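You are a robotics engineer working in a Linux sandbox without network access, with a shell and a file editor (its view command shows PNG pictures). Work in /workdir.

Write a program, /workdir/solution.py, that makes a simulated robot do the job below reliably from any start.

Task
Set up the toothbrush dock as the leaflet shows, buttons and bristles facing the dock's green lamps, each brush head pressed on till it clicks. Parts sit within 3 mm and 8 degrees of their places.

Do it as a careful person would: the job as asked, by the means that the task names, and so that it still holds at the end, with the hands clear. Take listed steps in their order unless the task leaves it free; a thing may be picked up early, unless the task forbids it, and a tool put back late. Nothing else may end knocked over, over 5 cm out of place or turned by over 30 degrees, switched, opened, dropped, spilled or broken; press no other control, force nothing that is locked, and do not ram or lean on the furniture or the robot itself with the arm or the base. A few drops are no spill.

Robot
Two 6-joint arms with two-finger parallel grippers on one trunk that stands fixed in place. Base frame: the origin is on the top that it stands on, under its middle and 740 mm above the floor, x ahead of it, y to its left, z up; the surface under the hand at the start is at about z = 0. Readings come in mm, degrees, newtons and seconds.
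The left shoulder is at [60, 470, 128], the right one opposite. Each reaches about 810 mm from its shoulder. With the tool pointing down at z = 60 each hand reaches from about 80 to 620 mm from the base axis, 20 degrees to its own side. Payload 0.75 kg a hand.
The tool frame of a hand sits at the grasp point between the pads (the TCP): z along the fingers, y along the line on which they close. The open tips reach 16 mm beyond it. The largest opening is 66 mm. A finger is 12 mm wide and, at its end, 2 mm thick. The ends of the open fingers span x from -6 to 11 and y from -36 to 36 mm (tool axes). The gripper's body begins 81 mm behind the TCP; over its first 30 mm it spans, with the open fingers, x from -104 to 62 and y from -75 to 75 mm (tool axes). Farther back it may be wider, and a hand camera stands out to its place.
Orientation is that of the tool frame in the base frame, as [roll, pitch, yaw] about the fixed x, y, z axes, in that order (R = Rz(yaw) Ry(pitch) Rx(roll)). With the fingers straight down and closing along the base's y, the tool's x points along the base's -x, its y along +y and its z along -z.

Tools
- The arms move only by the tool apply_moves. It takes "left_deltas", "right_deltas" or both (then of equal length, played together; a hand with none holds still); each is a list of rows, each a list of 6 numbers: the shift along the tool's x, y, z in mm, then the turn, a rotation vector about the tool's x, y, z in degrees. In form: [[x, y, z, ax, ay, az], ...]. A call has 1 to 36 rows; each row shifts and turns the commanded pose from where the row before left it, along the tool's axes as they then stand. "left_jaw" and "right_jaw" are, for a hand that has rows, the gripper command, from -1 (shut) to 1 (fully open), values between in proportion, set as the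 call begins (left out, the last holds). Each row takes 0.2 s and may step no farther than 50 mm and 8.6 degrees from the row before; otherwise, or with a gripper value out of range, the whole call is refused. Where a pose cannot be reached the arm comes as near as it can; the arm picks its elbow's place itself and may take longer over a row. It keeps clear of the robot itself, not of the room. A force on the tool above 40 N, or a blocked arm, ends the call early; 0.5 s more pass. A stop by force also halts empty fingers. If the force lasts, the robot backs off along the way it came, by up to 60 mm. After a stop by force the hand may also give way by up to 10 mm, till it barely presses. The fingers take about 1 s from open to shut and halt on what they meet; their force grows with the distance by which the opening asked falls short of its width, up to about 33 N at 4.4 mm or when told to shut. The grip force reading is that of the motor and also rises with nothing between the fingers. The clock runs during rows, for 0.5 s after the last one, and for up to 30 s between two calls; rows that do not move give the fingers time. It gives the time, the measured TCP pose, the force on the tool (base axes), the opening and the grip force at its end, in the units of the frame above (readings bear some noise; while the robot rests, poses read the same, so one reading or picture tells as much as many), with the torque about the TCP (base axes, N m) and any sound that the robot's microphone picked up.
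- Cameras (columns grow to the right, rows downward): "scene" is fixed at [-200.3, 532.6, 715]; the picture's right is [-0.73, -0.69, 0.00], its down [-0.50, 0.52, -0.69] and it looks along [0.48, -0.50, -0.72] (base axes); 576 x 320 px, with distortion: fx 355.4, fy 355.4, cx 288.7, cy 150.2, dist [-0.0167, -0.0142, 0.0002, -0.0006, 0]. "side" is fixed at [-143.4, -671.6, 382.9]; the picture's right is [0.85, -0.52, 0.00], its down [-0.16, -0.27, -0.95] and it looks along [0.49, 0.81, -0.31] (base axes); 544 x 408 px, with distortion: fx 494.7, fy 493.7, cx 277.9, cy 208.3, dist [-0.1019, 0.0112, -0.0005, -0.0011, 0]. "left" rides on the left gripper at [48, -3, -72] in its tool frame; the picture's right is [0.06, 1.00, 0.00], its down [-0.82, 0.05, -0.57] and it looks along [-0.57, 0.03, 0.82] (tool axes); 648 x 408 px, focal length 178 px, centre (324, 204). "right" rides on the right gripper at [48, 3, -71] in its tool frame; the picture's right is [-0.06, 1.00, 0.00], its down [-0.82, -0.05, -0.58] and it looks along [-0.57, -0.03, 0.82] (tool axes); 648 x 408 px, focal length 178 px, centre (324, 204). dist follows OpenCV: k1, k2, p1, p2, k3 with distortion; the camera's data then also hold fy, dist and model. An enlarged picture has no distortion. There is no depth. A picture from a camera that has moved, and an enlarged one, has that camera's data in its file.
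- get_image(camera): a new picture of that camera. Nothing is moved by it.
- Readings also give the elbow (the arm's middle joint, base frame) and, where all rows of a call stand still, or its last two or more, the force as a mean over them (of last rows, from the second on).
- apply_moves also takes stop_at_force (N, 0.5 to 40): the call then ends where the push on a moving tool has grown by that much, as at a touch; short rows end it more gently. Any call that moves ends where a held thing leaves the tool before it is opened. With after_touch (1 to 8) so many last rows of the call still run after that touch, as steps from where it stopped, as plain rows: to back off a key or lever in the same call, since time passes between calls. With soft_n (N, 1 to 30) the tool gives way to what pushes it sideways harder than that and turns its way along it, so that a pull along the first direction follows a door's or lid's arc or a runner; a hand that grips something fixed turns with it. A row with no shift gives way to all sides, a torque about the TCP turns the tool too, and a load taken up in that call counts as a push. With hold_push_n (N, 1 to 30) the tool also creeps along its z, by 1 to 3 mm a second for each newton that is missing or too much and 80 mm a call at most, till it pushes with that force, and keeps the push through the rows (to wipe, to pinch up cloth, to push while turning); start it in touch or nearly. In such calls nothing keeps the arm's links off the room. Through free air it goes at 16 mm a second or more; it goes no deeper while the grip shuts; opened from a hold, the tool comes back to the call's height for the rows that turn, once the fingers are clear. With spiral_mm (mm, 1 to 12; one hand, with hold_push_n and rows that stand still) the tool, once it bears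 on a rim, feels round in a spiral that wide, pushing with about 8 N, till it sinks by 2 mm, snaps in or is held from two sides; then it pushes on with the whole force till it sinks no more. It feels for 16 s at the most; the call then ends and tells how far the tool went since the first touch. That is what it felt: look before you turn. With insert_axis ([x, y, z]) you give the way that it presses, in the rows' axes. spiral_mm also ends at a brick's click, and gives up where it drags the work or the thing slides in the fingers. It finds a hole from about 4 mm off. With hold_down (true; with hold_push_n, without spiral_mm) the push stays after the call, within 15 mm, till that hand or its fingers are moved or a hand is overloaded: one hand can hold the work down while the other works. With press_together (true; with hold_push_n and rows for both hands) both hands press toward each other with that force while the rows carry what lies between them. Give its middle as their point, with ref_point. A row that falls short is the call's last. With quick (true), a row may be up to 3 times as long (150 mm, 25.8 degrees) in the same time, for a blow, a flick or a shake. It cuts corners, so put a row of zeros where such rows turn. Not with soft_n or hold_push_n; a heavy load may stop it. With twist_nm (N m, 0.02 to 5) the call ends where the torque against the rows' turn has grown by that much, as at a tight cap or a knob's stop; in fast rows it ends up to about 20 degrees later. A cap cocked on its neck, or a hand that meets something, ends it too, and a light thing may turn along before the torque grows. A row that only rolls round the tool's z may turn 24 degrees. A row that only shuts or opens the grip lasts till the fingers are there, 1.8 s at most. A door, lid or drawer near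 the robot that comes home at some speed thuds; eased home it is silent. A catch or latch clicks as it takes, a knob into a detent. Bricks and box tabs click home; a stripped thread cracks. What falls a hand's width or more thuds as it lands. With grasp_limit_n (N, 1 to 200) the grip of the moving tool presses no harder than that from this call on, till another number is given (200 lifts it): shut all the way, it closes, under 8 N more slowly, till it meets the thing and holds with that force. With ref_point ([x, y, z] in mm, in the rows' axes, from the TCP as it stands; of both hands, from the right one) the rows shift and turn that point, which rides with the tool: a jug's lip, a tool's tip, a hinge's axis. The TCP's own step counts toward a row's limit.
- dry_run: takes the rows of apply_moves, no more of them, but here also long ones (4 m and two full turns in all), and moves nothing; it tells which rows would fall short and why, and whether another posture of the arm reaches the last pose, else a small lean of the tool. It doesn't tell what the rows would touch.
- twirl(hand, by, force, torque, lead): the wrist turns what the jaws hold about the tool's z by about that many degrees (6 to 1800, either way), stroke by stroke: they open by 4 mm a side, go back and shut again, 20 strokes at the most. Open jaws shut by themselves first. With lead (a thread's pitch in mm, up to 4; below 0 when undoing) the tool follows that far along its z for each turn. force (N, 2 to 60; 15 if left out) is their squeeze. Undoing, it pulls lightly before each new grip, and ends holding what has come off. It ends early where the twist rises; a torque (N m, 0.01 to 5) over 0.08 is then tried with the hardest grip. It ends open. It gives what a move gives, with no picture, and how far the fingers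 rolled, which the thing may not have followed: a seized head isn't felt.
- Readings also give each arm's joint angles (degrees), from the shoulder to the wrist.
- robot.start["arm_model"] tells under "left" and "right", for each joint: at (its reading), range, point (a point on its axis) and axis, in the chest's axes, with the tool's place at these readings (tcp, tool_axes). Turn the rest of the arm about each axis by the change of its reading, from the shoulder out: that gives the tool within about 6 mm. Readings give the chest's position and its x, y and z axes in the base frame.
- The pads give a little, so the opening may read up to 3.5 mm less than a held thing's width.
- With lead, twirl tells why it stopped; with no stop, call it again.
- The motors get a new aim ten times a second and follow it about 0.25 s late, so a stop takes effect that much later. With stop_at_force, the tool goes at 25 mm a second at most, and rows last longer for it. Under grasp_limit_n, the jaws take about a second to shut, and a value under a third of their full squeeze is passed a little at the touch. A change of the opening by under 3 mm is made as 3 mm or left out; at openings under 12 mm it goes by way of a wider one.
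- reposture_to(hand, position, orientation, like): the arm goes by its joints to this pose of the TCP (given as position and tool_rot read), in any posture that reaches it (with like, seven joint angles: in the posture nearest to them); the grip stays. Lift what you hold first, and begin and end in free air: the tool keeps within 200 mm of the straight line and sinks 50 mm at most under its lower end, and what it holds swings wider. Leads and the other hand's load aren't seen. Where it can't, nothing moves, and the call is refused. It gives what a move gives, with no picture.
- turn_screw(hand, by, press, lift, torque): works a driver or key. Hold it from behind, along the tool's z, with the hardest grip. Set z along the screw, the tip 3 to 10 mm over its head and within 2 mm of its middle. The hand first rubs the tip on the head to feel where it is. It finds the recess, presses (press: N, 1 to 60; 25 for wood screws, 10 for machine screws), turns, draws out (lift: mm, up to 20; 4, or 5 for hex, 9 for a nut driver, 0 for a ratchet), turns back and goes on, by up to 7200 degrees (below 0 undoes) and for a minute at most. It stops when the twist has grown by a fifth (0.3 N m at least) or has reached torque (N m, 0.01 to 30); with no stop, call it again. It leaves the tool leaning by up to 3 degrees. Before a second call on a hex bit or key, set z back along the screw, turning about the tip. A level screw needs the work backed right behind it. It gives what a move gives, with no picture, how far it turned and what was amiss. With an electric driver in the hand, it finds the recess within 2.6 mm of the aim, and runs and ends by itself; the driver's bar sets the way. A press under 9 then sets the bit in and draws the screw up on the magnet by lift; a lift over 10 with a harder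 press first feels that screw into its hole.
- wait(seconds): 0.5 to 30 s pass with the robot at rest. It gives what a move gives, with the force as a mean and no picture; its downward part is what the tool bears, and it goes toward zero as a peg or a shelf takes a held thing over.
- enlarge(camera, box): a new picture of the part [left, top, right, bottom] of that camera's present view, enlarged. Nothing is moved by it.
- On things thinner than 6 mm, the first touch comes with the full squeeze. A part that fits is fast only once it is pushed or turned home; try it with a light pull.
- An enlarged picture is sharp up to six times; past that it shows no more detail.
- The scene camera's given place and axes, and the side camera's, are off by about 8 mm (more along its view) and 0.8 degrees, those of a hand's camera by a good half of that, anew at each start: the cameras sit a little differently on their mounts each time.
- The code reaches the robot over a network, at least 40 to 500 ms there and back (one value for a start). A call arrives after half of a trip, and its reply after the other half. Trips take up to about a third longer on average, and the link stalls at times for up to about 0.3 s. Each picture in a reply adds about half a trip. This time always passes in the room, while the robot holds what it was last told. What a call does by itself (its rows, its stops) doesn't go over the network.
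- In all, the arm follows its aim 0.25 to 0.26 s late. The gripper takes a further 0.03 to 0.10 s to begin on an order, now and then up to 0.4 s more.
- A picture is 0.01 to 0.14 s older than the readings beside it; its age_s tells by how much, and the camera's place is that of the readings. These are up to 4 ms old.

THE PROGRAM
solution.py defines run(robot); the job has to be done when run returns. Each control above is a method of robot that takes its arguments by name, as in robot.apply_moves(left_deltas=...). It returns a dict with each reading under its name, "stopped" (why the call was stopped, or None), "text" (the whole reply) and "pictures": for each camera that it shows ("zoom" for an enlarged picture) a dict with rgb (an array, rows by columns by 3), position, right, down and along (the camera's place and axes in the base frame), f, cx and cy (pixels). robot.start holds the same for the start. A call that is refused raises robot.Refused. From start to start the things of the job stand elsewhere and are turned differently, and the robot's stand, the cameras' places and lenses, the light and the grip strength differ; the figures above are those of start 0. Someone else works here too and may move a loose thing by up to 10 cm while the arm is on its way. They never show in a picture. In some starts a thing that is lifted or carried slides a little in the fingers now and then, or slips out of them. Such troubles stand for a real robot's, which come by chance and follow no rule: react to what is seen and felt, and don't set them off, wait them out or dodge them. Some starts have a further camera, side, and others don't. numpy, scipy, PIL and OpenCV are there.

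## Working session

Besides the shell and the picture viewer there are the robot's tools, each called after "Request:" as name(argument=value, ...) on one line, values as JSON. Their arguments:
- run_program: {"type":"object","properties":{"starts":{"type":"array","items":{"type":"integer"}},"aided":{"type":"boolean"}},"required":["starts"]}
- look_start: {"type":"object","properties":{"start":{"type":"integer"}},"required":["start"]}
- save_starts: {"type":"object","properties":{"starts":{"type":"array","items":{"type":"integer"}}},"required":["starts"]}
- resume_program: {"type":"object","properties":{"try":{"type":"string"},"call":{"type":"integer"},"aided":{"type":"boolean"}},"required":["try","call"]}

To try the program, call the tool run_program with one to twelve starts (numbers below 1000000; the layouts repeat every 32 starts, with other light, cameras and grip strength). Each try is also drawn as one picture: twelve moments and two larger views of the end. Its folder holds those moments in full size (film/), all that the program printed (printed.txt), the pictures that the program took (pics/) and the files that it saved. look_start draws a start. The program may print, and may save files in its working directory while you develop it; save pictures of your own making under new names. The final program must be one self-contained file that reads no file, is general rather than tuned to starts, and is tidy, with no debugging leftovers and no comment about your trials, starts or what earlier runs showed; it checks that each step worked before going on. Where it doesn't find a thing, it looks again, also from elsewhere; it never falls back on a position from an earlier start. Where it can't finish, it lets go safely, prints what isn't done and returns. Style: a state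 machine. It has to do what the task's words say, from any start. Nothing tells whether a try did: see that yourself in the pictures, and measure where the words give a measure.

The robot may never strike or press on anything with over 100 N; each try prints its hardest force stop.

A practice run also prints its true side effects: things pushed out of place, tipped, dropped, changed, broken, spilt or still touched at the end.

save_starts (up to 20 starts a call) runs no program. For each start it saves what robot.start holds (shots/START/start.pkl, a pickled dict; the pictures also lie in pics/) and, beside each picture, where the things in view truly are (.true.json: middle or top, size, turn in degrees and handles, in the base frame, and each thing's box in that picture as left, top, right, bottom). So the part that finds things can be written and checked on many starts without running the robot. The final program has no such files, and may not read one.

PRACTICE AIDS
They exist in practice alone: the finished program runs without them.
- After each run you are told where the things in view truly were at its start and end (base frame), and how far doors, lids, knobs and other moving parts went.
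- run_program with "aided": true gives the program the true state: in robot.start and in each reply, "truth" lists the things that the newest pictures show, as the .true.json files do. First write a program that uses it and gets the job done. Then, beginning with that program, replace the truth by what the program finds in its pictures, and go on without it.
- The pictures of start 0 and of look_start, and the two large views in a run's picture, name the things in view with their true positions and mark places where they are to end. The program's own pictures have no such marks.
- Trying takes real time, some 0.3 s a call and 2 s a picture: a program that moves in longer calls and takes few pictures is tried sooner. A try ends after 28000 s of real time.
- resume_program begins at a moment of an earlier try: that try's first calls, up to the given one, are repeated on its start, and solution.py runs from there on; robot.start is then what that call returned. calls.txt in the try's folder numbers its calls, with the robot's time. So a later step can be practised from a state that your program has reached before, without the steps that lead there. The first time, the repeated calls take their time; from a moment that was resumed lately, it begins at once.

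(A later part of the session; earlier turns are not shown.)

```bash
cd /workdir/dev; cat m3_edge.py dbg.py mont.py layouts.py probe2.py
```

```text
from m2_shape import *  # BUILD-DROP
from scipy.ndimage import gaussian_filter1d  # BUILD-TOP
# ---------------------------------------------------------------- pictures and edge fitting


def ramp(x, lo, hi):
    return np.clip((x - lo) / (hi - lo), 0, 1)


class Picture:
    """A picture, white-balanced, with its camera's pose in whatever frame the things in it are sought."""

    def __init__(self, data, gain=(1, 1, 1)):
        self.raw = np.asarray(data["rgb"], np.float32)
        self.rgb = self.raw * np.asarray(gain, np.float32)
        self.f, self.centre = float(data["f"]), np.array([data["cx"], data["cy"]]) - 0.5
        self.size = np.array(self.raw.shape[1::-1])
        u, _, vt = np.linalg.svd(np.column_stack([data["right"], data["down"], data["along"]]))
        self.given = pose(data["position"], u @ vt)
        self.camera = self.given

    def project(self, points):
        c = carry(inv(self.camera), points)
        return self.centre + self.f * c[..., :2] / np.maximum(c[..., 2:], 1.0)

    def rays(self, uv):
        uv = (np.atleast_2d(uv) - self.centre) / self.f
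        return unit(np.column_stack([uv, np.ones(len(uv))])) @ self.camera[:3, :3].T

    def at_height(self, uv, z):
        d = self.rays(uv)
        return self.camera[:3, 3] + d * ((z - self.camera[2, 3]) / np.minimum(d[:, 2], -1e-3))[:, None]

    def holds(self, uv, border=2):
        return ((uv > border) & (uv < self.size - 1 - border)).all(-1)

    def colours(self, uv):
        uv = np.asarray(uv, np.float32)
        return cv2.remap(self.rgb, uv[..., 0], uv[..., 1], cv2.INTER_LINEAR, borderMode=cv2.BORDER_REPLICATE)


def likeness(rgb, stuff):
    """How well colours fit a stuff, from 0 to 1."""
    top, low = rgb.max(-1), rgb.min(-1)
    r, g, b = rgb[..., 0], rgb[..., 1], rgb[..., 2]
    sat = (top - low) / (top + 12)
    if stuff in (WHITE, BLACK, SLATE, STEEL, BUTTON):
        warm = (r - b) / (top + 12)
        if stuff == WHITE:
            return ramp(sat, 0.36, 0.2) * ramp(top, 50, 90)
        if stuff == BLACK:
            return ramp(warm, 0.3, 0.14) * ramp(top, 150, 100) * ramp(sat, 0.45, 0.3)
        if stuff == STEEL:
            return ramp(sat, 0.6, 0.4)
        return ramp(warm, 0.16, 0.04) * ramp(sat, 0.42, 0.3)
    hue = np.degrees(np.arctan2(np.sqrt(3) * (g - b), 2 * r - g - b))
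    middle, width, weakest = HUES[stuff]
    return ramp(np.abs(wrap(hue - middle)), width + 8, width) * ramp(sat, weakest - 0.12, weakest)


HUES = {WOOD: (39, 7, 0.4), PINK: (-15, 16, 0.22), TEAL: (178, 16, 0.3), YELLOW: (50, 9, 0.58),
        GREEN: (125, 22, 0.36), ORANGE: (22, 9, 0.66), LAMP: (150, 22, 0.2)}


def find_edges(pic, uv, normal, stuff, reach, keep=3):
    """The best few edges along each normal: their offsets in pixels and their merits."""
    offsets = np.arange(-reach - 5, reach + 6)
    along = np.column_stack([-normal[:, 1], normal[:, 0]])
    grid = uv[:, None] + offsets[None, :, None] * normal[:, None]
    profile = np.mean([pic.colours(grid + k * along[:, None]) for k in (-2, -1, 0, 1, 2)], 0)
    slope = gaussian_filter1d(profile, 1.0, axis=1, order=1)
    inside = (np.roll(profile, 2, 1) + np.roll(profile, 3, 1)) / 2
    outside = (np.roll(profile, -2, 1) + np.roll(profile, -3, 1)) / 2
    strength = np.linalg.norm(slope, axis=2)
    merit = 1 - np.exp(-np.maximum(strength - 1.0, 0) / (3 + 0.04 * np.minimum(inside.max(2), outside.max(2))))
    for kind in np.unique(stuff):
        rows = stuff == kind
        a, b = inside[rows], outside[rows]
        fits = likeness(a, kind)
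        if kind == WHITE:
            fits *= ramp(a.min(2) - b.min(2), 0, 0.12 * a.min(2) + 8)
        elif kind in (BLACK, BUTTON):
            fits *= ramp(b.max(2) - a.max(2), -4, 10)
        elif kind == SLATE:
            fits *= 1 - 0.8 * likeness(b, kind) * ramp(np.abs(a.max(2) - b.max(2)), 70, 35)
        elif kind != STEEL:
            fits *= 1 - 0.7 * likeness(b, kind)
        merit[rows] *= fits
    before, after = np.roll(strength, 1, 1), np.roll(strength, -1, 1)
    merit *= (strength >= before) & (strength > after) & (np.abs(offsets) <= reach) & pic.holds(grid, 3)
    best = np.argsort(-merit, 1)[:, :keep]
    fine = offsets + np.clip(0.5 * (before - after) / np.minimum(before - 2 * strength + after, -1e-6), -0.5, 0.5)
    return np.take_along_axis(fine, best, 1), np.take_along_axis(merit, best, 1)


def sight_lines(pic, shape, T, others=(), margin=1.5):
    """A thing's unhidden outline in a picture: pixels, normals, stuff, and pixels moved per step of its pose."""
    M = inv(pic.camera) @ T
    points, normals, stuff = shape.outline(inv(M)[:3, 3])
    c = carry(M, points)
    uv = pic.centre + pic.f * c[:, :2] / np.maximum(c[:, 2:], 1.0)
    ok = (c[:, 2] > 12) & pic.holds(uv, 4)
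    for other, place in others:
        if ok.any():
            back = inv(place)
            ok[ok] = ~other.blocks(carry(back, pic.camera[:3, 3]), carry(back @ T, points[ok]), margin)
    points, normals, stuff, c, uv = points[ok], normals[ok], stuff[ok], c[ok], uv[ok]
    flat = (normals @ M[:3, :3].T)[:, :2]
    scale = pic.f / (c[:, 2] * np.linalg.norm(flat, axis=1))
    return uv, unit(flat), stuff, np.hstack([normals, np.radians(np.cross(points, normals))]) * scale[:, None]


class Fit:
    """A pose found in pictures, the information that the edges gave about it, and the share of outline found."""

    def __init__(self, T, info, share, count, miss):
        self.T, self.info, self.share, self.count, self.miss = T, info, share, count, miss


def fit_pose(pics, shape, T, cov, others=(), start=None, rounds=5, margin=1.5):
    """Fits a shape's outline to the edges in pictures, given a prior pose and its covariance in the shape's axes."""
    prior, weight = T, np.linalg.inv(cov)
    T = T if start is None else start
    spread = cov
    fit = Fit(T, np.zeros((6, 6)), 0.0, 0, 0.0)
    for turn in range(rounds):
        rows, found, merits = [], [], []
        for pic in pics:
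            uv, normal, stuff, J = sight_lines(pic, shape, T, others, margin)
            if len(uv):
                doubt = np.sqrt(np.einsum("ij,jk,ik->i", J, spread, J))
                offsets, merit = find_edges(pic, uv, normal, stuff, int(np.clip(2.5 * np.percentile(doubt, 85) + 3, 4, 70)))
                rows.append(J), found.append(offsets), merits.append(merit)
        if sum(map(len, rows)) < 8:
            return fit
        J, found, merits = np.vstack(rows), np.vstack(found), np.vstack(merits)
        doubt = np.sqrt(np.einsum("ij,jk,ik->i", J, spread, J))
        away, step = six(inv(prior) @ T), np.zeros(6)
        for shrink in (1.5, 1.0, 0.7, 0.5, 0.35, 0.25, 0.17, 0.12):
            width = np.maximum(doubt * shrink, 0.7)[:, None]
            miss = found - (J @ step)[:, None]
            vote = merits * np.exp(-0.5 * (miss / width) ** 2)
            vote /= vote.sum(1, keepdims=True) + 0.08
            w = vote.sum(1) / width[:, 0] ** 2
            info = (J * w[:, None]).T @ J
            step = np.linalg.solve(info + weight, J.T @ ((vote * found).sum(1) / width[:, 0] ** 2) - weight @ away)
        T = T @ step_of(step)
        miss = np.where(merits > 0.15, np.abs(found - (J @ step)[:, None]), 99).min(1)
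        good = miss < 1.5
        fit = Fit(T, info, good.mean(), int(good.sum()), float(np.sqrt(np.mean(miss[good] ** 2))) if good.any() else 9.0)
        spread = spread * 0.12
        if turn >= 1 and np.percentile(doubt, 85) < 6 and np.abs(J @ step).max() < 1.0:
            break
    return fit


def adjoint(T):
    """Carries a small step given in the axes of T into the axes of the frame that T is given in."""
    R, (x, y, z) = T[:3, :3], T[:3, 3]
    A = np.zeros((6, 6))
    A[:3, :3] = A[3:, 3:] = R
    A[:3, 3:] = np.radians(np.array([[0, -z, y], [z, 0, -x], [-y, x, 0]]) @ R)
    return A


def spread_of(*sigmas):
    return np.diag(np.square(np.array(sigmas, float)))


from m3_edge import *
from mont import mont
np.set_printoptions(precision=2,suppress=True,linewidth=200)
def draw(pic,items,others=(),scale=1):
    im=np.clip(pic.rgb,0,255).astype(np.uint8).copy()
    if scale!=1: im=cv2.resize(im,None,fx=scale,fy=scale,interpolation=cv2.INTER_CUBIC)
    for shape,T in items:
        uv,n,st,J=sight_lines(pic,shape,T,[o for o in others if o[0] is not shape or not np.allclose(o[1],T)])
        if not len(uv): continue
        off,mer=find_edges(pic,uv,n,st,5)
        good=np.where(mer>.15,np.abs(off),99).min(1)<1.5
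        for p,g in zip((uv+.5)*scale-.5,good): cv2.circle(im,tuple(int(round(x*16)) for x in p),18,(0,255,0) if g else (255,0,0),-1,cv2.LINE_AA,4)
    return im
def refine_shape(make,p0,names,obs,iters=4,reach=5,sig=None,verbose=True):
    """obs: list of dict(pics,T,cov,others); joint fit of shape parameters and poses."""
    p=dict(p0)
    for it in range(iters):
        S=make(**p); Ss=[make(**{**p,n:p[n]+0.004}) for n in names]
        H=np.diag([1/(sig or {}).get(n,3.)**2 for n in names]); g=np.zeros(len(names)); rs=[]
        for o in obs:
            f=fit_pose(o['pics'],S,o.get('T0',o['T']),o['cov'],o.get('others',()),start=o['T'],rounds=3); o['T']=f.T; o['fit']=f
            A=[];b=[];W=[]
            for pic in o['pics']:
                uv,n,st,J=sight_lines(pic,S,f.T,o.get('others',()))
                if len(uv)<5: continue
                off,mer=find_edges(pic,uv,n,st,reach)
                k=np.argmax(mer*np.exp(-.5*(off/reach*1.5)**2),1); r=off[np.arange(len(k)),k]; w=mer[np.arange(len(k)),k]/(1+(r/(reach/3))**2)**2
                cols=[]
                for S2 in Ss:
                    u2=sight_lines(pic,S2,f.T)[0]
                    d=np.linalg.norm(uv[:,None]-u2[None],axis=2); j=d.argmin(1)
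                    w=w*(d.min(1)<0.3); cols.append(((u2[j]-uv)*n).sum(1)/0.004)
                A.append(np.hstack([J,np.array(cols).T]));b.append(r);W.append(w)
            if not A: continue
            A=np.vstack(A);b=np.concatenate(b);W=np.concatenate(W)
            N=(A*W[:,None]).T@A; y=A.T@(W*b); N[:6,:6]+=np.linalg.inv(o['cov'])
            K=np.linalg.solve(N[:6,:6],N[:6,6:]); H+=N[6:,6:]-N[6:,:6]@K; g+=y[6:]-K.T@y[:6]; rs.append(np.sqrt((W*b*b).sum()/max(W.sum(),1e-9)))
        d=np.linalg.solve(H,g)
        for n,x in zip(names,d): p[n]+=float(x)
        if verbose and it==iters-1: print('rms',np.mean(rs).round(3),'share',np.mean([o['fit'].share for o in obs]).round(2),{n:(round(p[n],2),round(float(s),2)) for n,s in zip(names,np.sqrt(np.diag(np.linalg.inv(H))))})
    return p
import sys,glob
from PIL import Image, ImageDraw
def mont(fs,cols=3,out='/tmp/a.png',w=648,h=408):
    rows=(len(fs)+cols-1)//cols
    W=Image.new('RGB',(w*cols,h*rows))
    for i,f in enumerate(fs):
        im=Image.open(f).convert('RGB') if isinstance(f,str) else Image.fromarray(f)
        s=min(w/im.width,h/im.height)
        if abs(s-1)>.01: im=im.resize((int(im.width*s),int(im.height*s)),Image.LANCZOS)
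        ImageDraw.Draw(im).text((3,3),f.split('/')[-1] if isinstance(f,str) else str(i),fill=(255,255,0))
        W.paste(im,((i%cols)*w,(i//cols)*h))
    W.save(out)
if __name__=='__main__':
    cols=int(sys.argv[1]); w=int(sys.argv[2])
    mont(sys.argv[3:],cols,w=w,h=int(w*408/648))
import json,glob,pickle,numpy as np
def layout(i):
    th={}
    for f in glob.glob(f'/workdir/shots/{i}/pics/*.true.json'):
        for t in json.load(open(f))['things']:
            th[(t['name'],tuple(t['centre']))]=t
    out={'heads':[]}
    for (n,c),t in sorted(th.items()):
        n=n.replace('toothbrush ','').replace(' name ring','').replace(' handle','').replace('drip ','')
        v=np.array([c[0],c[1],t['yaw']])
        if n=='brush head': out['heads'].append(v)
        else: out[n]=v
    return out
if __name__=='__main__':
    SL=np.array([60,470]);SR=np.array([60,-470])
    def d(p): return f"{np.hypot(*(p[:2]-SL)):.0f}/{np.hypot(*(p[:2]-SR)):.0f}"
    for i in range(32):
        L=layout(i); D=L['dock']; a=np.radians(D[2]); ax=np.array([np.cos(a),np.sin(a)])
        posts=[D[:2]+ax*k*56 for k in (-1,0,1)]
        print(i,'posts',*[d(p) for p in posts],'| tray',d(L['tray']),'| hnd',d(L['pink']),d(L['black']),'| ring',*[d(L[k]) for k in ('yellow','green','orange')],'| head',*[d(h) for h in L['heads'][::2]])

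import pickle, time, os
np.set_printoptions(precision=2,suppress=True,linewidth=200)
LOG=open('log.txt','w')
def log(*a): print(*a,file=LOG,flush=True)
REC=[]
def read(r,h): return pose(r[h+'_position'],Rotation.from_euler('xyz',r[h+'_tool_rot'],degrees=True).as_matrix())
def proj(p,X):
    d=np.atleast_2d(X)-p['position']; z=d@p['along']
    return np.column_stack([p['cx']+p['f']*(d@p['right'])/z,p['cy']+p['f']*(d@p['down'])/z])
class P:
    def __init__(s,robot):
        s.r=robot; s.last=robot.start; s.cmd={h:ik(h,read(robot.start,h)) for h in('left','right')}
    def goq(s,h,q,jaw=None,hold=0,tag='',step=30,**k):
        q0=s.cmd[h]; n=1
        while True:
            Ts=[fk(h,q0+(q-q0)*i/n) for i in range(n+1)]
            rows=np.array([six(inv(a)@b) for a,b in zip(Ts,Ts[1:])])
            if np.linalg.norm(rows[:,:3],axis=1).max()<step and np.linalg.norm(rows[:,3:],axis=1).max()<8.3: break
            n+=1+n//5
        rows=rows.tolist()+[[0]*6]*hold
        if jaw is not None:k[h+'_jaw']=jaw
        for i in range(0,len(rows),36): r=s.r.apply_moves(**{h+'_deltas':rows[i:i+36]},**k)
        s.last=r; s.cmd[h]=np.array(q); qm=ik(h,read(r,h))
        if r['stopped']: s.cmd[h]=qm
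        log(tag,h[0],r['t'],'q',q,'err',qm-q,'F',r[h+'_force'],r[h+'_gripper_width'],r['stopped'] or '')
        REC.append(dict(tag=tag,h=h,q=np.array(q),r={k:v for k,v in r.items() if k!='pictures'}))
        return r
    def go(s,h,p,R,**k):
        q=ik(h,pose(p,R)); assert joint_room(q)>0,(p,q)
        return s.goq(h,q,**k)
    def pic(s,cam,box=None,tag=''):
        r=s.r.get_image(camera=cam) if box is None else s.r.enlarge(camera=cam,box=[float(x) for x in box])
        p=r['pictures']['zoom' if box is not None else cam]
        REC.append(dict(tag=tag,pic=p,cam=cam,box=box,cmd=dict(s.cmd),r={k:v for k,v in s.last.items() if k!='pictures'},truth=r.get('truth')))
        return p
    def zoom(s,h,X,pad=14,tag=''):
        p0=s.r.start['pictures'][h]
        if h in s.cmd:
            C=read(s.last,h)@inv(read(s.r.start,h))
            p=dict(p0,position=carry(C,p0['position']),**{k:C[:3,:3]@p0[k] for k in('right','down','along')})
        else: p=p0
        H,W=p0['rgb'].shape[:2]
        uv=proj(p,X); lo=uv.min(0)-pad; hi=uv.max(0)+pad; c=(lo+hi)/2
        w=min(W,max(hi[0]-lo[0],(hi[1]-lo[1])*W/H,W/6)); hh=w*H/W
        a=np.clip(c[0]-w/2,0,W-w); b=np.clip(c[1]-hh/2,0,H-hh)
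        return s.pic(h,[a,b,a+w,b+hh],tag)
    def save(s): pickle.dump(dict(rec=REC,start=s.r.start),open('rec.pkl','wb'))
def thing(r,name): 
    t=[t for t in r['truth'] if name in t['name']][0]; return upright(t['centre'][0],t['centre'][1],0,t['yaw'])
def corners(sx,sy,z0,z1): return np.array([[a*sx/2,b*sy/2,z] for a in(-1,1) for b in(-1,1) for z in(z0,z1)])
```

```bash
cd /workdir/dev; cat t3.py t5.py t6.py e2.py e3.py; python3 layouts.py
```

```text
import pickle,time
from dbg import *
def dock(L=200,W=85,H=24,fil=5,ly=-33,lw=16,lh=4,pitch=56,lz=0.2):
    s=Shape().box((L,W,H),np.array([0,0,H/2]),WHITE,4,fil)
    for k in(-1,0,1): s.patch((lw,lh),pose((k*pitch,ly,H+lz)),LAMP,1.5)
    return s
def thing(r,name): 
    t=[t for t in r['truth'] if name in t['name']][0]; return upright(t['centre'][0],t['centre'][1],0,t['yaw'])
obs=[];S=dock()
for st in(19,6):
    R=pickle.load(open(f'../runs/007_start{st}/rec.pkl','rb')); D=thing(R['start'],'dock')
    for e in R['rec']:
        if e['tag']!='dock':continue
        pic=Picture(e['pic']); v=pic.raw.min(2); w=np.median(pic.raw[v>=np.percentile(v,95)],0); pic=Picture(e['pic'],w.mean()/w)
        m=(pic.rgb.min(2)>0.75*w.mean()).astype(np.uint8); n,lab,stt,cen=cv2.connectedComponentsWithStats(m)
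        hull=cv2.convexHull(pic.project(carry(D,S.corners)).astype(np.float32)); mo=cv2.moments(hull); c0=np.array([mo['m10'],mo['m01']])/mo['m00']
        k=1+np.argmax(stt[1:,4]*np.exp(-(np.linalg.norm(cen[1:]-c0,axis=1)/80)**2))
        a,b=pic.rays(c0)[0],pic.rays(cen[k])[0]; E=pose(pic.camera[:3,3])@pose((0,0,0),rot(np.degrees(np.cross(a,b))))@pose(-pic.camera[:3,3])
        f=fit_pose([pic],S,E@D,spread_of(6,6,10,4,4,4))
        obs.append(dict(pics=[pic],T=f.T,cov=spread_of(2,2,4,2,2,2),st=st,h=e['cam'],D=D,e=e,fit=f))
print(np.array([o['fit'].share for o in obs]))
p=dict(L=200,W=85,H=24,fil=5,ly=-33,lw=16,lh=4,pitch=56,lz=0.2)
p=refine_shape(dock,p,['W','H','fil','ly','lw','lh','pitch'],obs[::2],iters=4,reach=8)
p=refine_shape(dock,p,['W','H','fil','ly','lw','lh','pitch'],obs,iters=3,reach=3)
print(np.array([o['fit'].share for o in obs]))
pickle.dump(obs,open('/tmp/obs.pkl','wb'))
mont([draw(o['pics'][0],[(dock(**p),o['T'])]) for o in obs[3::40]],3)
import pickle,time
from dbg import *
data=pickle.load(open('/tmp/kin.pkl','rb'))
def grav(h,q):
    T,pts,ax=chain(h,q)
    ms=[(0.8,(pts[1]+pts[2])/2,2),(0.7,(pts[2]+pts[3])/2+0,3),(0.9,carry(T,(5,0,-115)),6)]
    tau=np.zeros(6)
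    for m,c,n in ms: tau[:n]+=(np.cross(c-pts[:n],[0,0,-9.81*m])*ax[:n]).sum(1)/1000
    return tau
def model(h,d,x,mode):
    q=d['q']; dq=x[:6].copy()
    if 'g' in mode: dq[1:5]+=x[12:16]*grav(h,q)[1:5]
    if 'b' in mode: dq+=x[16:22]*np.clip((d['cmd']-q)/.2,-1,1)
    if 's' in mode: dq+=x[22:28]*np.radians(q)
    if 'h' in mode: dq+=x[28:34]*np.sin(np.radians(q))+x[34:40]*np.cos(np.radians(q))
    T=fk(h,q+dq)@step_of(x[6:12])
    if 'B' in mode: T=pose(SHOULDER[h])@step_of(x[40:46])@pose(-SHOULDER[h])@T
    return T
sig=np.r_[[3]*6,[4]*3,[1]*3,[2]*4,[.5]*6,[1]*6,[1]*12,[3]*3,[1]*3,.3,.3,.3]
for k,ds in data.items():
  for mode in('','g','gb','gs','gh','gB','gbsB'):
    def res(x,raw=False):
        D=ds[0]['D']@upright(x[46],x[47],0,x[48]); r=[]
        for d in ds:
            e=six(inv(model(k[1],d,x,mode))@D@inv(d['Z']))
            e2=six(inv(d['Z'])@inv(model(k[1],d,x,mode))@D)
            r.append(e if raw else e2/np.array([.5,.5,.7,.15,.15,.1]))
        return np.array(r) if raw else np.r_[np.ravel(r),x/sig]
    x=least_squares(res,np.zeros(49),max_nfev=8).x
    print(k,mode,'tool rms',res(x,True).std(0),'dock',(res(x)[:-49].reshape(-1,6)*[.5,.5,.7,.15,.15,.1]).std(0))
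    if mode in('g','gbsB'): print('     off',x[:6],'mount',x[6:12],'g',x[12:16],*(('b',x[16:22],'s',x[22:28],'B',x[40:46]) if mode!='g' else ()))
import pickle,time
from dbg import *
import m3_edge
NOM={'left':step_of([47.4,-2.8,-72.4,-28.08,-26.45,83.63]),'right':step_of([47.4,2.9,-70.8,-26.86,-28.54,90.22])}
def finger(s,w,xa=6,xb=-6,t=1.2,sx=.35,sy=.55,bx=0.,by=.05,g=0.):
    S=Shape(); A=np.array([xa,s*(w/2+g),16]);B=np.array([xb,s*(w/2+g),16]);A2=A+[0,s*t,0]
    up=np.array([sx,s*sy,-1]); back=np.array([bx,s*by,-1])
    S.line(A2+up*1,A2+up*22,(1,0,-.3),(0,s,1),BLACK,.7,marking=True)
    S.line(A+[-.7,0,0],B+[.7,0,0],(0,-s*.3,-1),(0,-s,1),BLACK,.4,marking=True)
    S.line(B+back*1,B+back*40,(1,0,0),(-.3,-s,0),BLACK,1.2,marking=True)
    return S
def both(w,**p):
    S=finger(1,w,**p); S.edges=np.vstack([S.edges,finger(-1,w,**p).edges]); return S
cams=[]
for st in(19,6):
    R=pickle.load(open(f'../runs/007_start{st}/rec.pkl','rb'))
    for h in('left','right'):
        ps=[]
        for e in R['rec']:
            if e['tag']=='finger' and e['cam']==h and e['box'] is not None and e['r'][h+'_gripper_width']>5:
                p=Picture(e['pic']); p.camera=NOM[h]; p.w=e['r'][h+'_gripper_width']; ps.append(p)
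        cams.append(dict(h=h,pics=ps,x=np.zeros(6)))
names=['xa','t','sx','sy','bx','by','g']; p=dict(xa=6,t=1.2,sx=.35,sy=.55,bx=0.,by=.05,g=0.)
for c in cams:
    f=fit_pose(c['pics'][:1],both(66,**p),EYE,spread_of(4,4,4,.3,.3,.3)); c['x']=six(f.T); print(c['x'],f.share,[q.w for q in c['pics']])
for reach in(25,15,8,4,3):
    E=[]
    for i,c in enumerate(cams):
        for pic in c['pics']:
            S=both(pic.w,**p); T=step_of(c['x']); uv,n,st,J=sight_lines(pic,S,T)
            off,m=find_edges(pic,uv,n,st,reach); ok=m[:,0]>.3
            allp=pic.project(carry(T,S.edges[:,:3])); idx=np.linalg.norm(uv[:,None]-allp[None],axis=2).argmin(1)
            E.append((i,pic,idx[ok],(uv+n*off[:,:1])[ok],n[ok],len(S.edges)))
    def res(x):
        pp=dict(zip(names,x[:len(names)])); r=[]
        for i,pic,idx,e,n,N in E:
            S=both(pic.w,**pp); P=S.edges[np.minimum((idx*len(S.edges)/N).round().astype(int),len(S.edges)-1)]; T=step_of(x[len(names)+6*i:][:6])
            a=pic.project(carry(T,P[:,:3])); t=unit(pic.project(carry(T,P[:,:3]+.1*P[:,3:6]))-a); r.append((e-a)[:,0]*t[:,1]-(e-a)[:,1]*t[:,0])
        X=x[len(names):].reshape(-1,6)
        return np.r_[np.concatenate(r),(X/[4,4,4,.1,.1,.1]).ravel()*.5]
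    s=least_squares(res,np.r_[[p[n] for n in names],np.ravel([c['x'] for c in cams])],loss='cauchy',f_scale=reach/4,max_nfev=10)
    p=dict(zip(names,s.x)); 
    for i,c in enumerate(cams): c['x']=s.x[len(names)+6*i:][:6]
    print(reach,np.median(abs(s.fun)).round(2),len(s.fun),{k:round(float(v),3) for k,v in p.items()})
for c in cams: print(c['h'],c['x'])
X={'left':[],'right':[]}
for i in range(32):
    s=pickle.load(open(f'../shots/{i}/start.pkl','rb'))
    for h in X:
        q=Picture(s['pictures'][h]); q.camera=NOM[h]; f=fit_pose([q],both(66,**p),EYE,spread_of(4,4,4,.5,.5,.5))
        if f.share>.7: X[h].append(six(f.T))
for h in X: print(h,len(X[h]),np.mean(X[h],0),np.std(X[h],0))
mont([draw(q,[(both(q.w,**p),step_of(c['x']))]) for c in cams[:1] for q in c['pics']],2)
def run(robot):
    p=P(robot)
    p.go('left',[300,400,330])
    p.go('right',[280,-45,260])
    p.go('right',[230,-100,200],aim([0,0,-1],[-1,0,0]))
    # tool x turned to the far side
    p.go('right',[200,-200,200],down(-60)); 
    p.go('right',[200,-200,200],down(50)); 
    p.go('right',[225,-200,130],aim([.6,.6,-.5],[0,0,1]))
    p.go('right',[235,-170,60],aim([.6,.6,-.3],[0,0,1]))
    zoom(p,'right',[309,-103,50],[2,4],'head')
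    p.go('right',[225,-200,160],aim([.6,.6,-.5],[0,0,1]))
    p.go('right',[250,100,160],aim([.3,1,-.3],[0,0,1]))
    p.go('right',[270,170,110],aim([.3,1,-.1],[0,0,1]))
    zoom(p,'right',[293,256,100],[1.7],'handle')
    zoom(p,'right',[293,256,160],[4],'handle')
    zoom(p,'right',[293,256,30],[4],'handle')
    p.go('left',[293,256,260],down(180))
    zoom(p,'left',[293,256,160],[3],'handle top')
    p.go('left',[293,256,125],jaw=0.6)
    zoom(p,'left',[293,256,100],[2],'handle pre')
    r=p.go('left',[293,256,125],jaw=-1,hold=6,tag='grip'); log(r['left_grip_force'])
    p.go('left',[293,256,200],step=10)
    zoom(p,'left',[293,256,100],[2],'handle held')
    zoom(p,'right',[293,256,100],[2],'handle held')
    p.go('left',[293,256,330],step=20)
    p.go('left',[293,256,330],aim([0,-.7,-1],[-1,0,0]))
    zoom(p,'right',[293,256-69,330-98],[3,6],'handle under')
    p.go('left',[293,256,330],down(180))
    p.go('left',[293,256,150])
    p.go('left',[293,256,120],step=5,stop_at_force=8,tag='put')
    p.go('left',p.cmd['left'][:3,3],jaw=0.6,hold=5)
    p.go('left',[293,256,300])
    p.go('right',[250,60,160],aim([.3,1,-.3],[0,0,1]))
    p.go('right',[250,-10,60],aim([.3,1,-.5],[0,0,1]))
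    zoom(p,'right',[295,64,30],[3,6],'dock')
    p.go('right',[250,-60,200],aim([.3,1,-.5],[0,0,1]))
    p.go('right',[250,-160,200],down(60))
    p.go('right',[212,-292,200],down(-90))
    p.go('right',[212,-292,45],down(-90))
    zoom(p,'right',[212,-292,5],[4],'ring')
    p.go('right',[212,-292,200],down(-90))
    p.go('right',[282,-151,200],down(-210+360))
    p.go('right',[282,-151,120],jaw=0.2)
    zoom(p,'right',[282,-151,70],[4],'head')
    p.go('right',[282,-151,62])
    zoom(p,'right',[282,-151,50],[3],'head')
    r=p.go('right',[282,-151,62],jaw=-1,hold=6,tag='grip'); log(r['right_grip_force'])
    p.go('right',[282,-151,130],step=8)
    zoom(p,'right',[282,-151,110],[3],'head held')
    p.go('right',[230,-60,200],aim([0,1,-.1],[0,0,-1]))
    p.go('left',[200,200,300],down(-90))
    p.go('left',[230,90,170],aim([0,-1,0],[0,0,1]))
    zoom(p,'left',[230,-10,195],[3,6],'head under')
    p.go('left',[200,200,300],down(-90))
    p.go('left',[89,240,200],down(-123))
    p.go('left',[89,240,70])
    zoom(p,'left',[89,240,8],[2,5],'tray')
    p.save()
def run(robot):
    p=P(robot); rng=np.random.default_rng(1)
    D=thing(robot.start,'dock'); DC=carry(D,corners(200,85,0,30))
    for h in('left','right'):
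        T=read(p.last,h); p.go(h,[*T[:2,3],320],T[:3,:3])
    park={h:ik(h,pose([250,s*450,320],tool_down(180))) for h,s in(('left',1),('right',-1))}
    for h in park: p.goq(h,park[h])
    for h in park:
        for jaw in (1,0,-1):
            p.goq(h,park[h],jaw=jaw,hold=6); p.pic(h,tag='finger'); p.pic(h,[216,120,432,256],tag='finger')
        p.goq(h,park[h],jaw=1,hold=2)
        qs=[]
        while len(qs)<30:
            pos=np.array([rng.uniform(120,340),np.sign(SHOULDER[h][1])*rng.uniform(-150,350),rng.uniform(290,380) if rng.random()<.5 else 230])
            if pos[2]<290 and (np.hypot(*(pos[:2]-D[:2,3]))>130 or pos[0]>300): continue
            if np.hypot(*pos[:2])<200: continue
            T=pose(pos,tool_down(rng.uniform(-180,180),rng.uniform(-30,30))@rot((rng.uniform(-20,20),0,0)))
            q=ik(h,T)
            if joint_room(q)<3: continue
            X=carry(inv(T),DC)-[48,0,-72]; z=X@[-.57,0,.82]; u=X[:,1]/z; v=X@[-.82,0,-.57]/z
            if z.min()<50 or abs(u).max()>1.3 or v.max()>-.25 or v.min()<-1.05: continue
            qs.append(q)
        qs.sort(key=lambda q:q[5])
        for q in qs:
            p.goq(h,q,hold=1); p.zoom(h,DC,pad=22,tag='dock')
        p.goq(h,park[h])
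    p.save()
0 posts 430/639 469/583 511/529 | tray 232/711 | hnd 316/762 259/890 | ring 616/324 777/234 497/447 | head 697/334 625/443
1 posts 494/520 441/571 390/623 | tray 245/695 | hnd 344/852 347/982 | ring 416/524 573/424 752/305 | head 589/448 641/401
2 posts 363/627 341/619 327/616 | tray 352/883 | hnd 231/745 218/860 | ring 488/500 524/423 418/529 | head 735/323 682/434
3 posts 418/532 417/554 423/582 | tray 205/743 | hnd 242/763 206/891 | ring 551/474 418/564 632/317 | head 728/261 620/360
4 posts 525/608 476/605 429/606 | tray 331/612 | hnd 248/786 229/916 | ring 630/333 711/286 526/453 | head 744/322 674/430
5 posts 464/547 428/603 397/659 | tray 205/814 | hnd 434/882 413/1001 | ring 779/305 812/442 600/523 | head 619/577 716/507
6 posts 503/479 506/512 516/549 | tray 274/766 | hnd 589/721 495/811 | ring 646/318 710/267 634/412 | head 685/522 795/507
7 posts 465/644 462/697 467/751 | tray 346/616 | hnd 363/897 321/1008 | ring 515/540 845/394 822/492 | head 615/472 718/394
8 posts 341/718 331/681 331/645 | tray 150/893 | hnd 316/881 317/1009 | ring 646/538 493/466 511/609 | head 635/423 742/349
9 posts 457/636 441/600 432/567 | tray 255/733 | hnd 148/882 204/1004 | ring 787/399 715/301 588/633 | head 718/453 626/537
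10 posts 629/319 685/267 741/215 | tray 487/630 | hnd 413/803 390/930 | ring 664/334 731/275 676/387 | head 630/517 729/441
11 posts 507/616 457/659 409/704 | tray 181/884 | hnd 382/892 393/1021 | ring 461/547 810/405 591/411 | head 686/421 608/523
12 posts 537/418 591/363 646/307 | tray 295/645 | hnd 494/642 390/749 | ring 600/574 439/600 749/209 | head 709/305 607/404
13 posts 509/468 561/437 614/411 | tray 297/1038 | hnd 494/786 388/864 | ring 874/566 502/694 657/518 | head 765/546 678/616
14 posts 403/584 350/619 297/658 | tray 200/844 | hnd 350/817 358/947 | ring 495/693 519/603 556/559 | head 595/421 702/331
15 posts 399/552 400/574 409/600 | tray 383/829 | hnd 562/715 507/833 | ring 699/280 780/419 600/590 | head 631/418 738/342
16 posts 647/647 608/689 571/733 | tray 632/347 | hnd 455/633 416/763 | ring 818/291 590/502 887/160 | head 775/510 883/493
17 posts 358/607 348/598 346/594 | tray 270/742 | hnd 303/790 183/876 | ring 684/280 741/199 528/445 | head 736/291 635/388
18 posts 336/665 387/611 438/557 | tray 269/676 | hnd 403/745 321/860 | ring 523/417 628/411 463/637 | head 614/354 724/260
19 posts 465/504 455/543 451/585 | tray 255/740 | hnd 558/686 478/795 | ring 733/507 784/307 583/593 | head 906/461 819/516
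20 posts 372/713 423/715 475/722 | tray 175/889 | hnd 342/885 367/1015 | ring 468/486 538/583 490/545 | head 746/511 663/591
21 posts 478/628 448/603 422/583 | tray 230/710 | hnd 294/782 308/907 | ring 464/480 407/545 576/391 | head 585/504 687/423
22 posts 336/639 321/629 315/625 | tray 221/917 | hnd 485/715 386/814 | ring 686/532 480/470 596/613 | head 692/339 611/446
23 posts 445/540 500/504 555/472 | tray 264/703 | hnd 619/595 511/686 | ring 745/195 690/371 742/507 | head 934/440 852/499
24 posts 388/715 403/661 424/607 | tray 208/866 | hnd 447/877 386/978 | ring 627/523 737/249 861/481 | head 622/420 731/364
25 posts 450/508 400/564 353/620 | tray 235/719 | hnd 327/821 223/911 | ring 560/380 763/436 546/505 | head 580/380 689/292
26 posts 481/671 425/686 369/704 | tray 207/858 | hnd 411/913 391/1031 | ring 532/420 502/477 341/627 | head 675/383 623/493
27 posts 466/584 447/558 435/536 | tray 267/696 | hnd 327/872 311/998 | ring 723/239 737/270 770/283 | head 699/375 603/469
28 posts 457/558 421/614 390/670 | tray 247/899 | hnd 521/778 442/878 | ring 697/576 519/689 533/411 | head 623/435 732/368
29 posts 391/696 445/659 499/625 | tray 436/522 | hnd 216/855 249/981 | ring 706/465 568/503 655/305 | head 638/395 746/320
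30 posts 244/721 300/676 356/632 | tray 166/933 | hnd 484/864 422/963 | ring 612/461 529/483 818/615 | head 707/500 653/603
31 posts 494/607 448/656 404/705 | tray 251/731 | hnd 332/814 346/944 | ring 510/723 348/604 749/509 | head 547/482 657/426
```

View /workdir/start0/pics/000_scene.png

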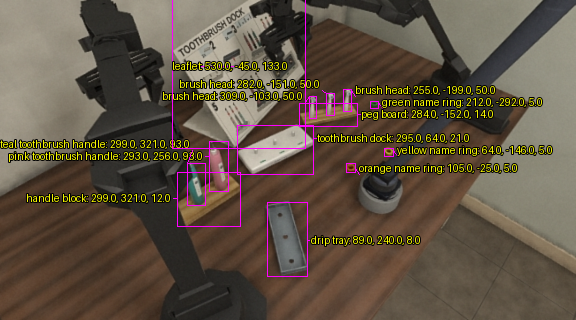

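```bash
cd /workdir; ls runs/006_start0 runs/006_start0/pics runs/005_start0 runs/005_start0/pics; cat shots/0/pics/000_scene.true.json | head -c 2500
```

```text
runs/005_start0:
calls.txt
film
film.png
log.txt
pics
printed.txt
rec.pkl
solution.py

runs/005_start0/pics:
000_left.json
000_left.png
000_right.json
000_right.png
000_scene.json
000_scene.png
000_side.json
000_side.png
080_left.json
080_left.png
081_left.json
081_left.png
082_zoom.json
082_zoom.png
085_left.json
085_left.png
086_zoom.json
086_zoom.png
087_zoom.json
087_zoom.png
090_left.json
090_left.png
091_zoom.json
091_zoom.png

runs/006_start0:
calls.txt
film
film.png
log.txt
pics
printed.txt
rec.pkl
solution.py

runs/006_start0/pics:
000_left.json
000_left.png
000_right.json
000_right.png
000_scene.json
000_scene.png
000_side.json
000_side.png
010_right.json
010_right.png
011_zoom.json
011_zoom.png
012_zoom.json
012_zoom.png
017_right.json
017_right.png
018_zoom.json
018_zoom.png
019_right.json
019_right.png
020_zoom.json
020_zoom.png
021_right.json
021_right.png
022_zoom.json
022_zoom.png
025_left.json
025_left.png
026_zoom.json
026_zoom.png
028_left.json
028_left.png
029_zoom.json
029_zoom.png
033_left.json
033_left.png
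034_zoom.json
034_zoom.png
035_right.json
035_right.png
036_zoom.json
036_zoom.png
040_right.json
040_right.png
041_zoom.json
041_zoom.png
042_zoom.json
042_zoom.png
052_right.json
052_right.png
053_zoom.json
053_zoom.png
054_zoom.json
054_zoom.png
061_right.json
061_right.png
062_zoom.json
062_zoom.png
067_right.json
067_right.png
068_zoom.json
068_zoom.png
070_right.json
070_right.png
071_zoom.json
071_zoom.png
075_right.json
075_right.png
076_zoom.json
076_zoom.png
082_left.json
082_left.png
083_zoom.json
083_zoom.png
084_zoom.json
084_zoom.png
089_left.json
089_left.png
090_zoom.json
090_zoom.png
091_zoom.json
091_zoom.png
{"time_s": 0.0, "things": [{"name": "toothbrush dock", "centre": [295.0, 64.0, 21.0], "size": [200.0, 85.0, 42.0], "yaw": -103.0, "tilt": 0, "foot_top_z": [0.0, 42.0], "box": [237, 125, 313, 174]}, {"name": "drip tray", "centre": [89.0, 240.0, 8.0], "size": [172.0, 56.0, 16.0], "yaw": 147.0, "tilt": 0, "foot_top_z": [0.0, 16.0], "box": [267, 202, 307, 276]}, {"name": "pink toothbrush handle", "centre": [293.0, 256.0, 93.0], "size": [28.0, 28.0, 175.0], "yaw": -81.0, "tilt": 0, "foot_top_z": [5.0, 180.0], "box": [209, 141, 228, 191]}, {"name": "yellow name ring", "centre": [64.0, -146.0, 5.0], "size": [23.0, 23.0, 9.0], "yaw": 52.0, "tilt": 0, "foot_top_z": [0.0, 9.0], "box": [384, 148, 393, 156]}, {"name": "black toothbrush handle", "centre": [305.0, 386.0, 93.0], "size": [28.0, 28.0, 175.0], "yaw": -117.0, "tilt": 0, "foot_top_z": [5.0, 180.0]}, {"name": "green name ring", "centre": [212.0, -292.0, 5.0], "size": [23.0, 23.0, 9.0], "yaw": 86.0, "tilt": 0, "foot_top_z": [0.0, 9.0], "box": [370, 101, 378, 108]}, {"name": "teal toothbrush handle", "centre": [299.0, 321.0, 93.0], "size": [28.0, 28.0, 175.0], "yaw": -87.0, "tilt": 0, "foot_top_z": [5.0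, 180.0], "box": [187, 163, 205, 205]}, {"name": "orange name ring", "centre": [105.0, -25.0, 5.0], "size": [23.0, 23.0, 9.0], "yaw": -150.0, "tilt": 0, "foot_top_z": [0.0, 9.0], "box": [346, 163, 355, 172]}, {"name": "brush head", "centre": [309.0, -103.0, 50.0], "size": [15.0, 19.0, 76.0], "yaw": -120.0, "tilt": 0, "foot_top_z": [12.0, 88.0], "box": [309, 96, 316, 118]}, {"name": "brush head", "centre": [282.0, -151.0, 50.0], "size": [15.0, 19.0, 76.0], "yaw": -120.0, "tilt": 0, "foot_top_z": [12.0, 88.0], "box": [326, 93, 334, 115]}, {"name": "brush head", "centre": [255.0, -199.0, 50.0], "size": [15.0, 19.0, 76.0], "yaw": -120.0, "tilt": 0, "foot_top_z": [12.0, 88.0], "box": [343, 89, 351, 111]}, {"name": "leaflet", "centre": [530.0, -45.0, 133.0], "size": [420.0, 193.0, 265.0], "yaw": -76.0, "tilt": 0, "foot_top_z": [0.0, 265.0], "box": [172, -11, 305, 148]}, {"name": "peg board", "centre": [284.0, -152.0, 14.0], "size": [170.0, 50.0, 28.0], "yaw": -120.0, "tilt": 0, "foot_top_z": [0.0, 28.0], "box": [299, 103, 357, 126]}, {"name": "handle block", "centre": [299.0, 321.0, 12.0], "size": [200.0, 56.0, 24.0], "yaw": -95.0, "tilt": 0, "foot_top_z": [0.0, 24.0], "box": [177, 172, 240, 226]}]}
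```

```bash
cd /workdir; P=runs/006_start0/pics; python3 dev/mont.py 3 648 $P/011_zoom.png $P/018_zoom.png $P/020_zoom.png $P/022_zoom.png $P/026_zoom.png $P/029_zoom.png $P/034_zoom.png $P/036_zoom.png $P/042_zoom.png; cp /tmp/a.png /tmp/b.png;  python3 dev/mont.py 3 648 $P/053_zoom.png $P/054_zoom.png $P/062_zoom.png $P/068_zoom.png $P/071_zoom.png $P/076_zoom.png $P/084_zoom.png $P/090_zoom.png $P/091_zoom.png
```

```text
(no output)
```

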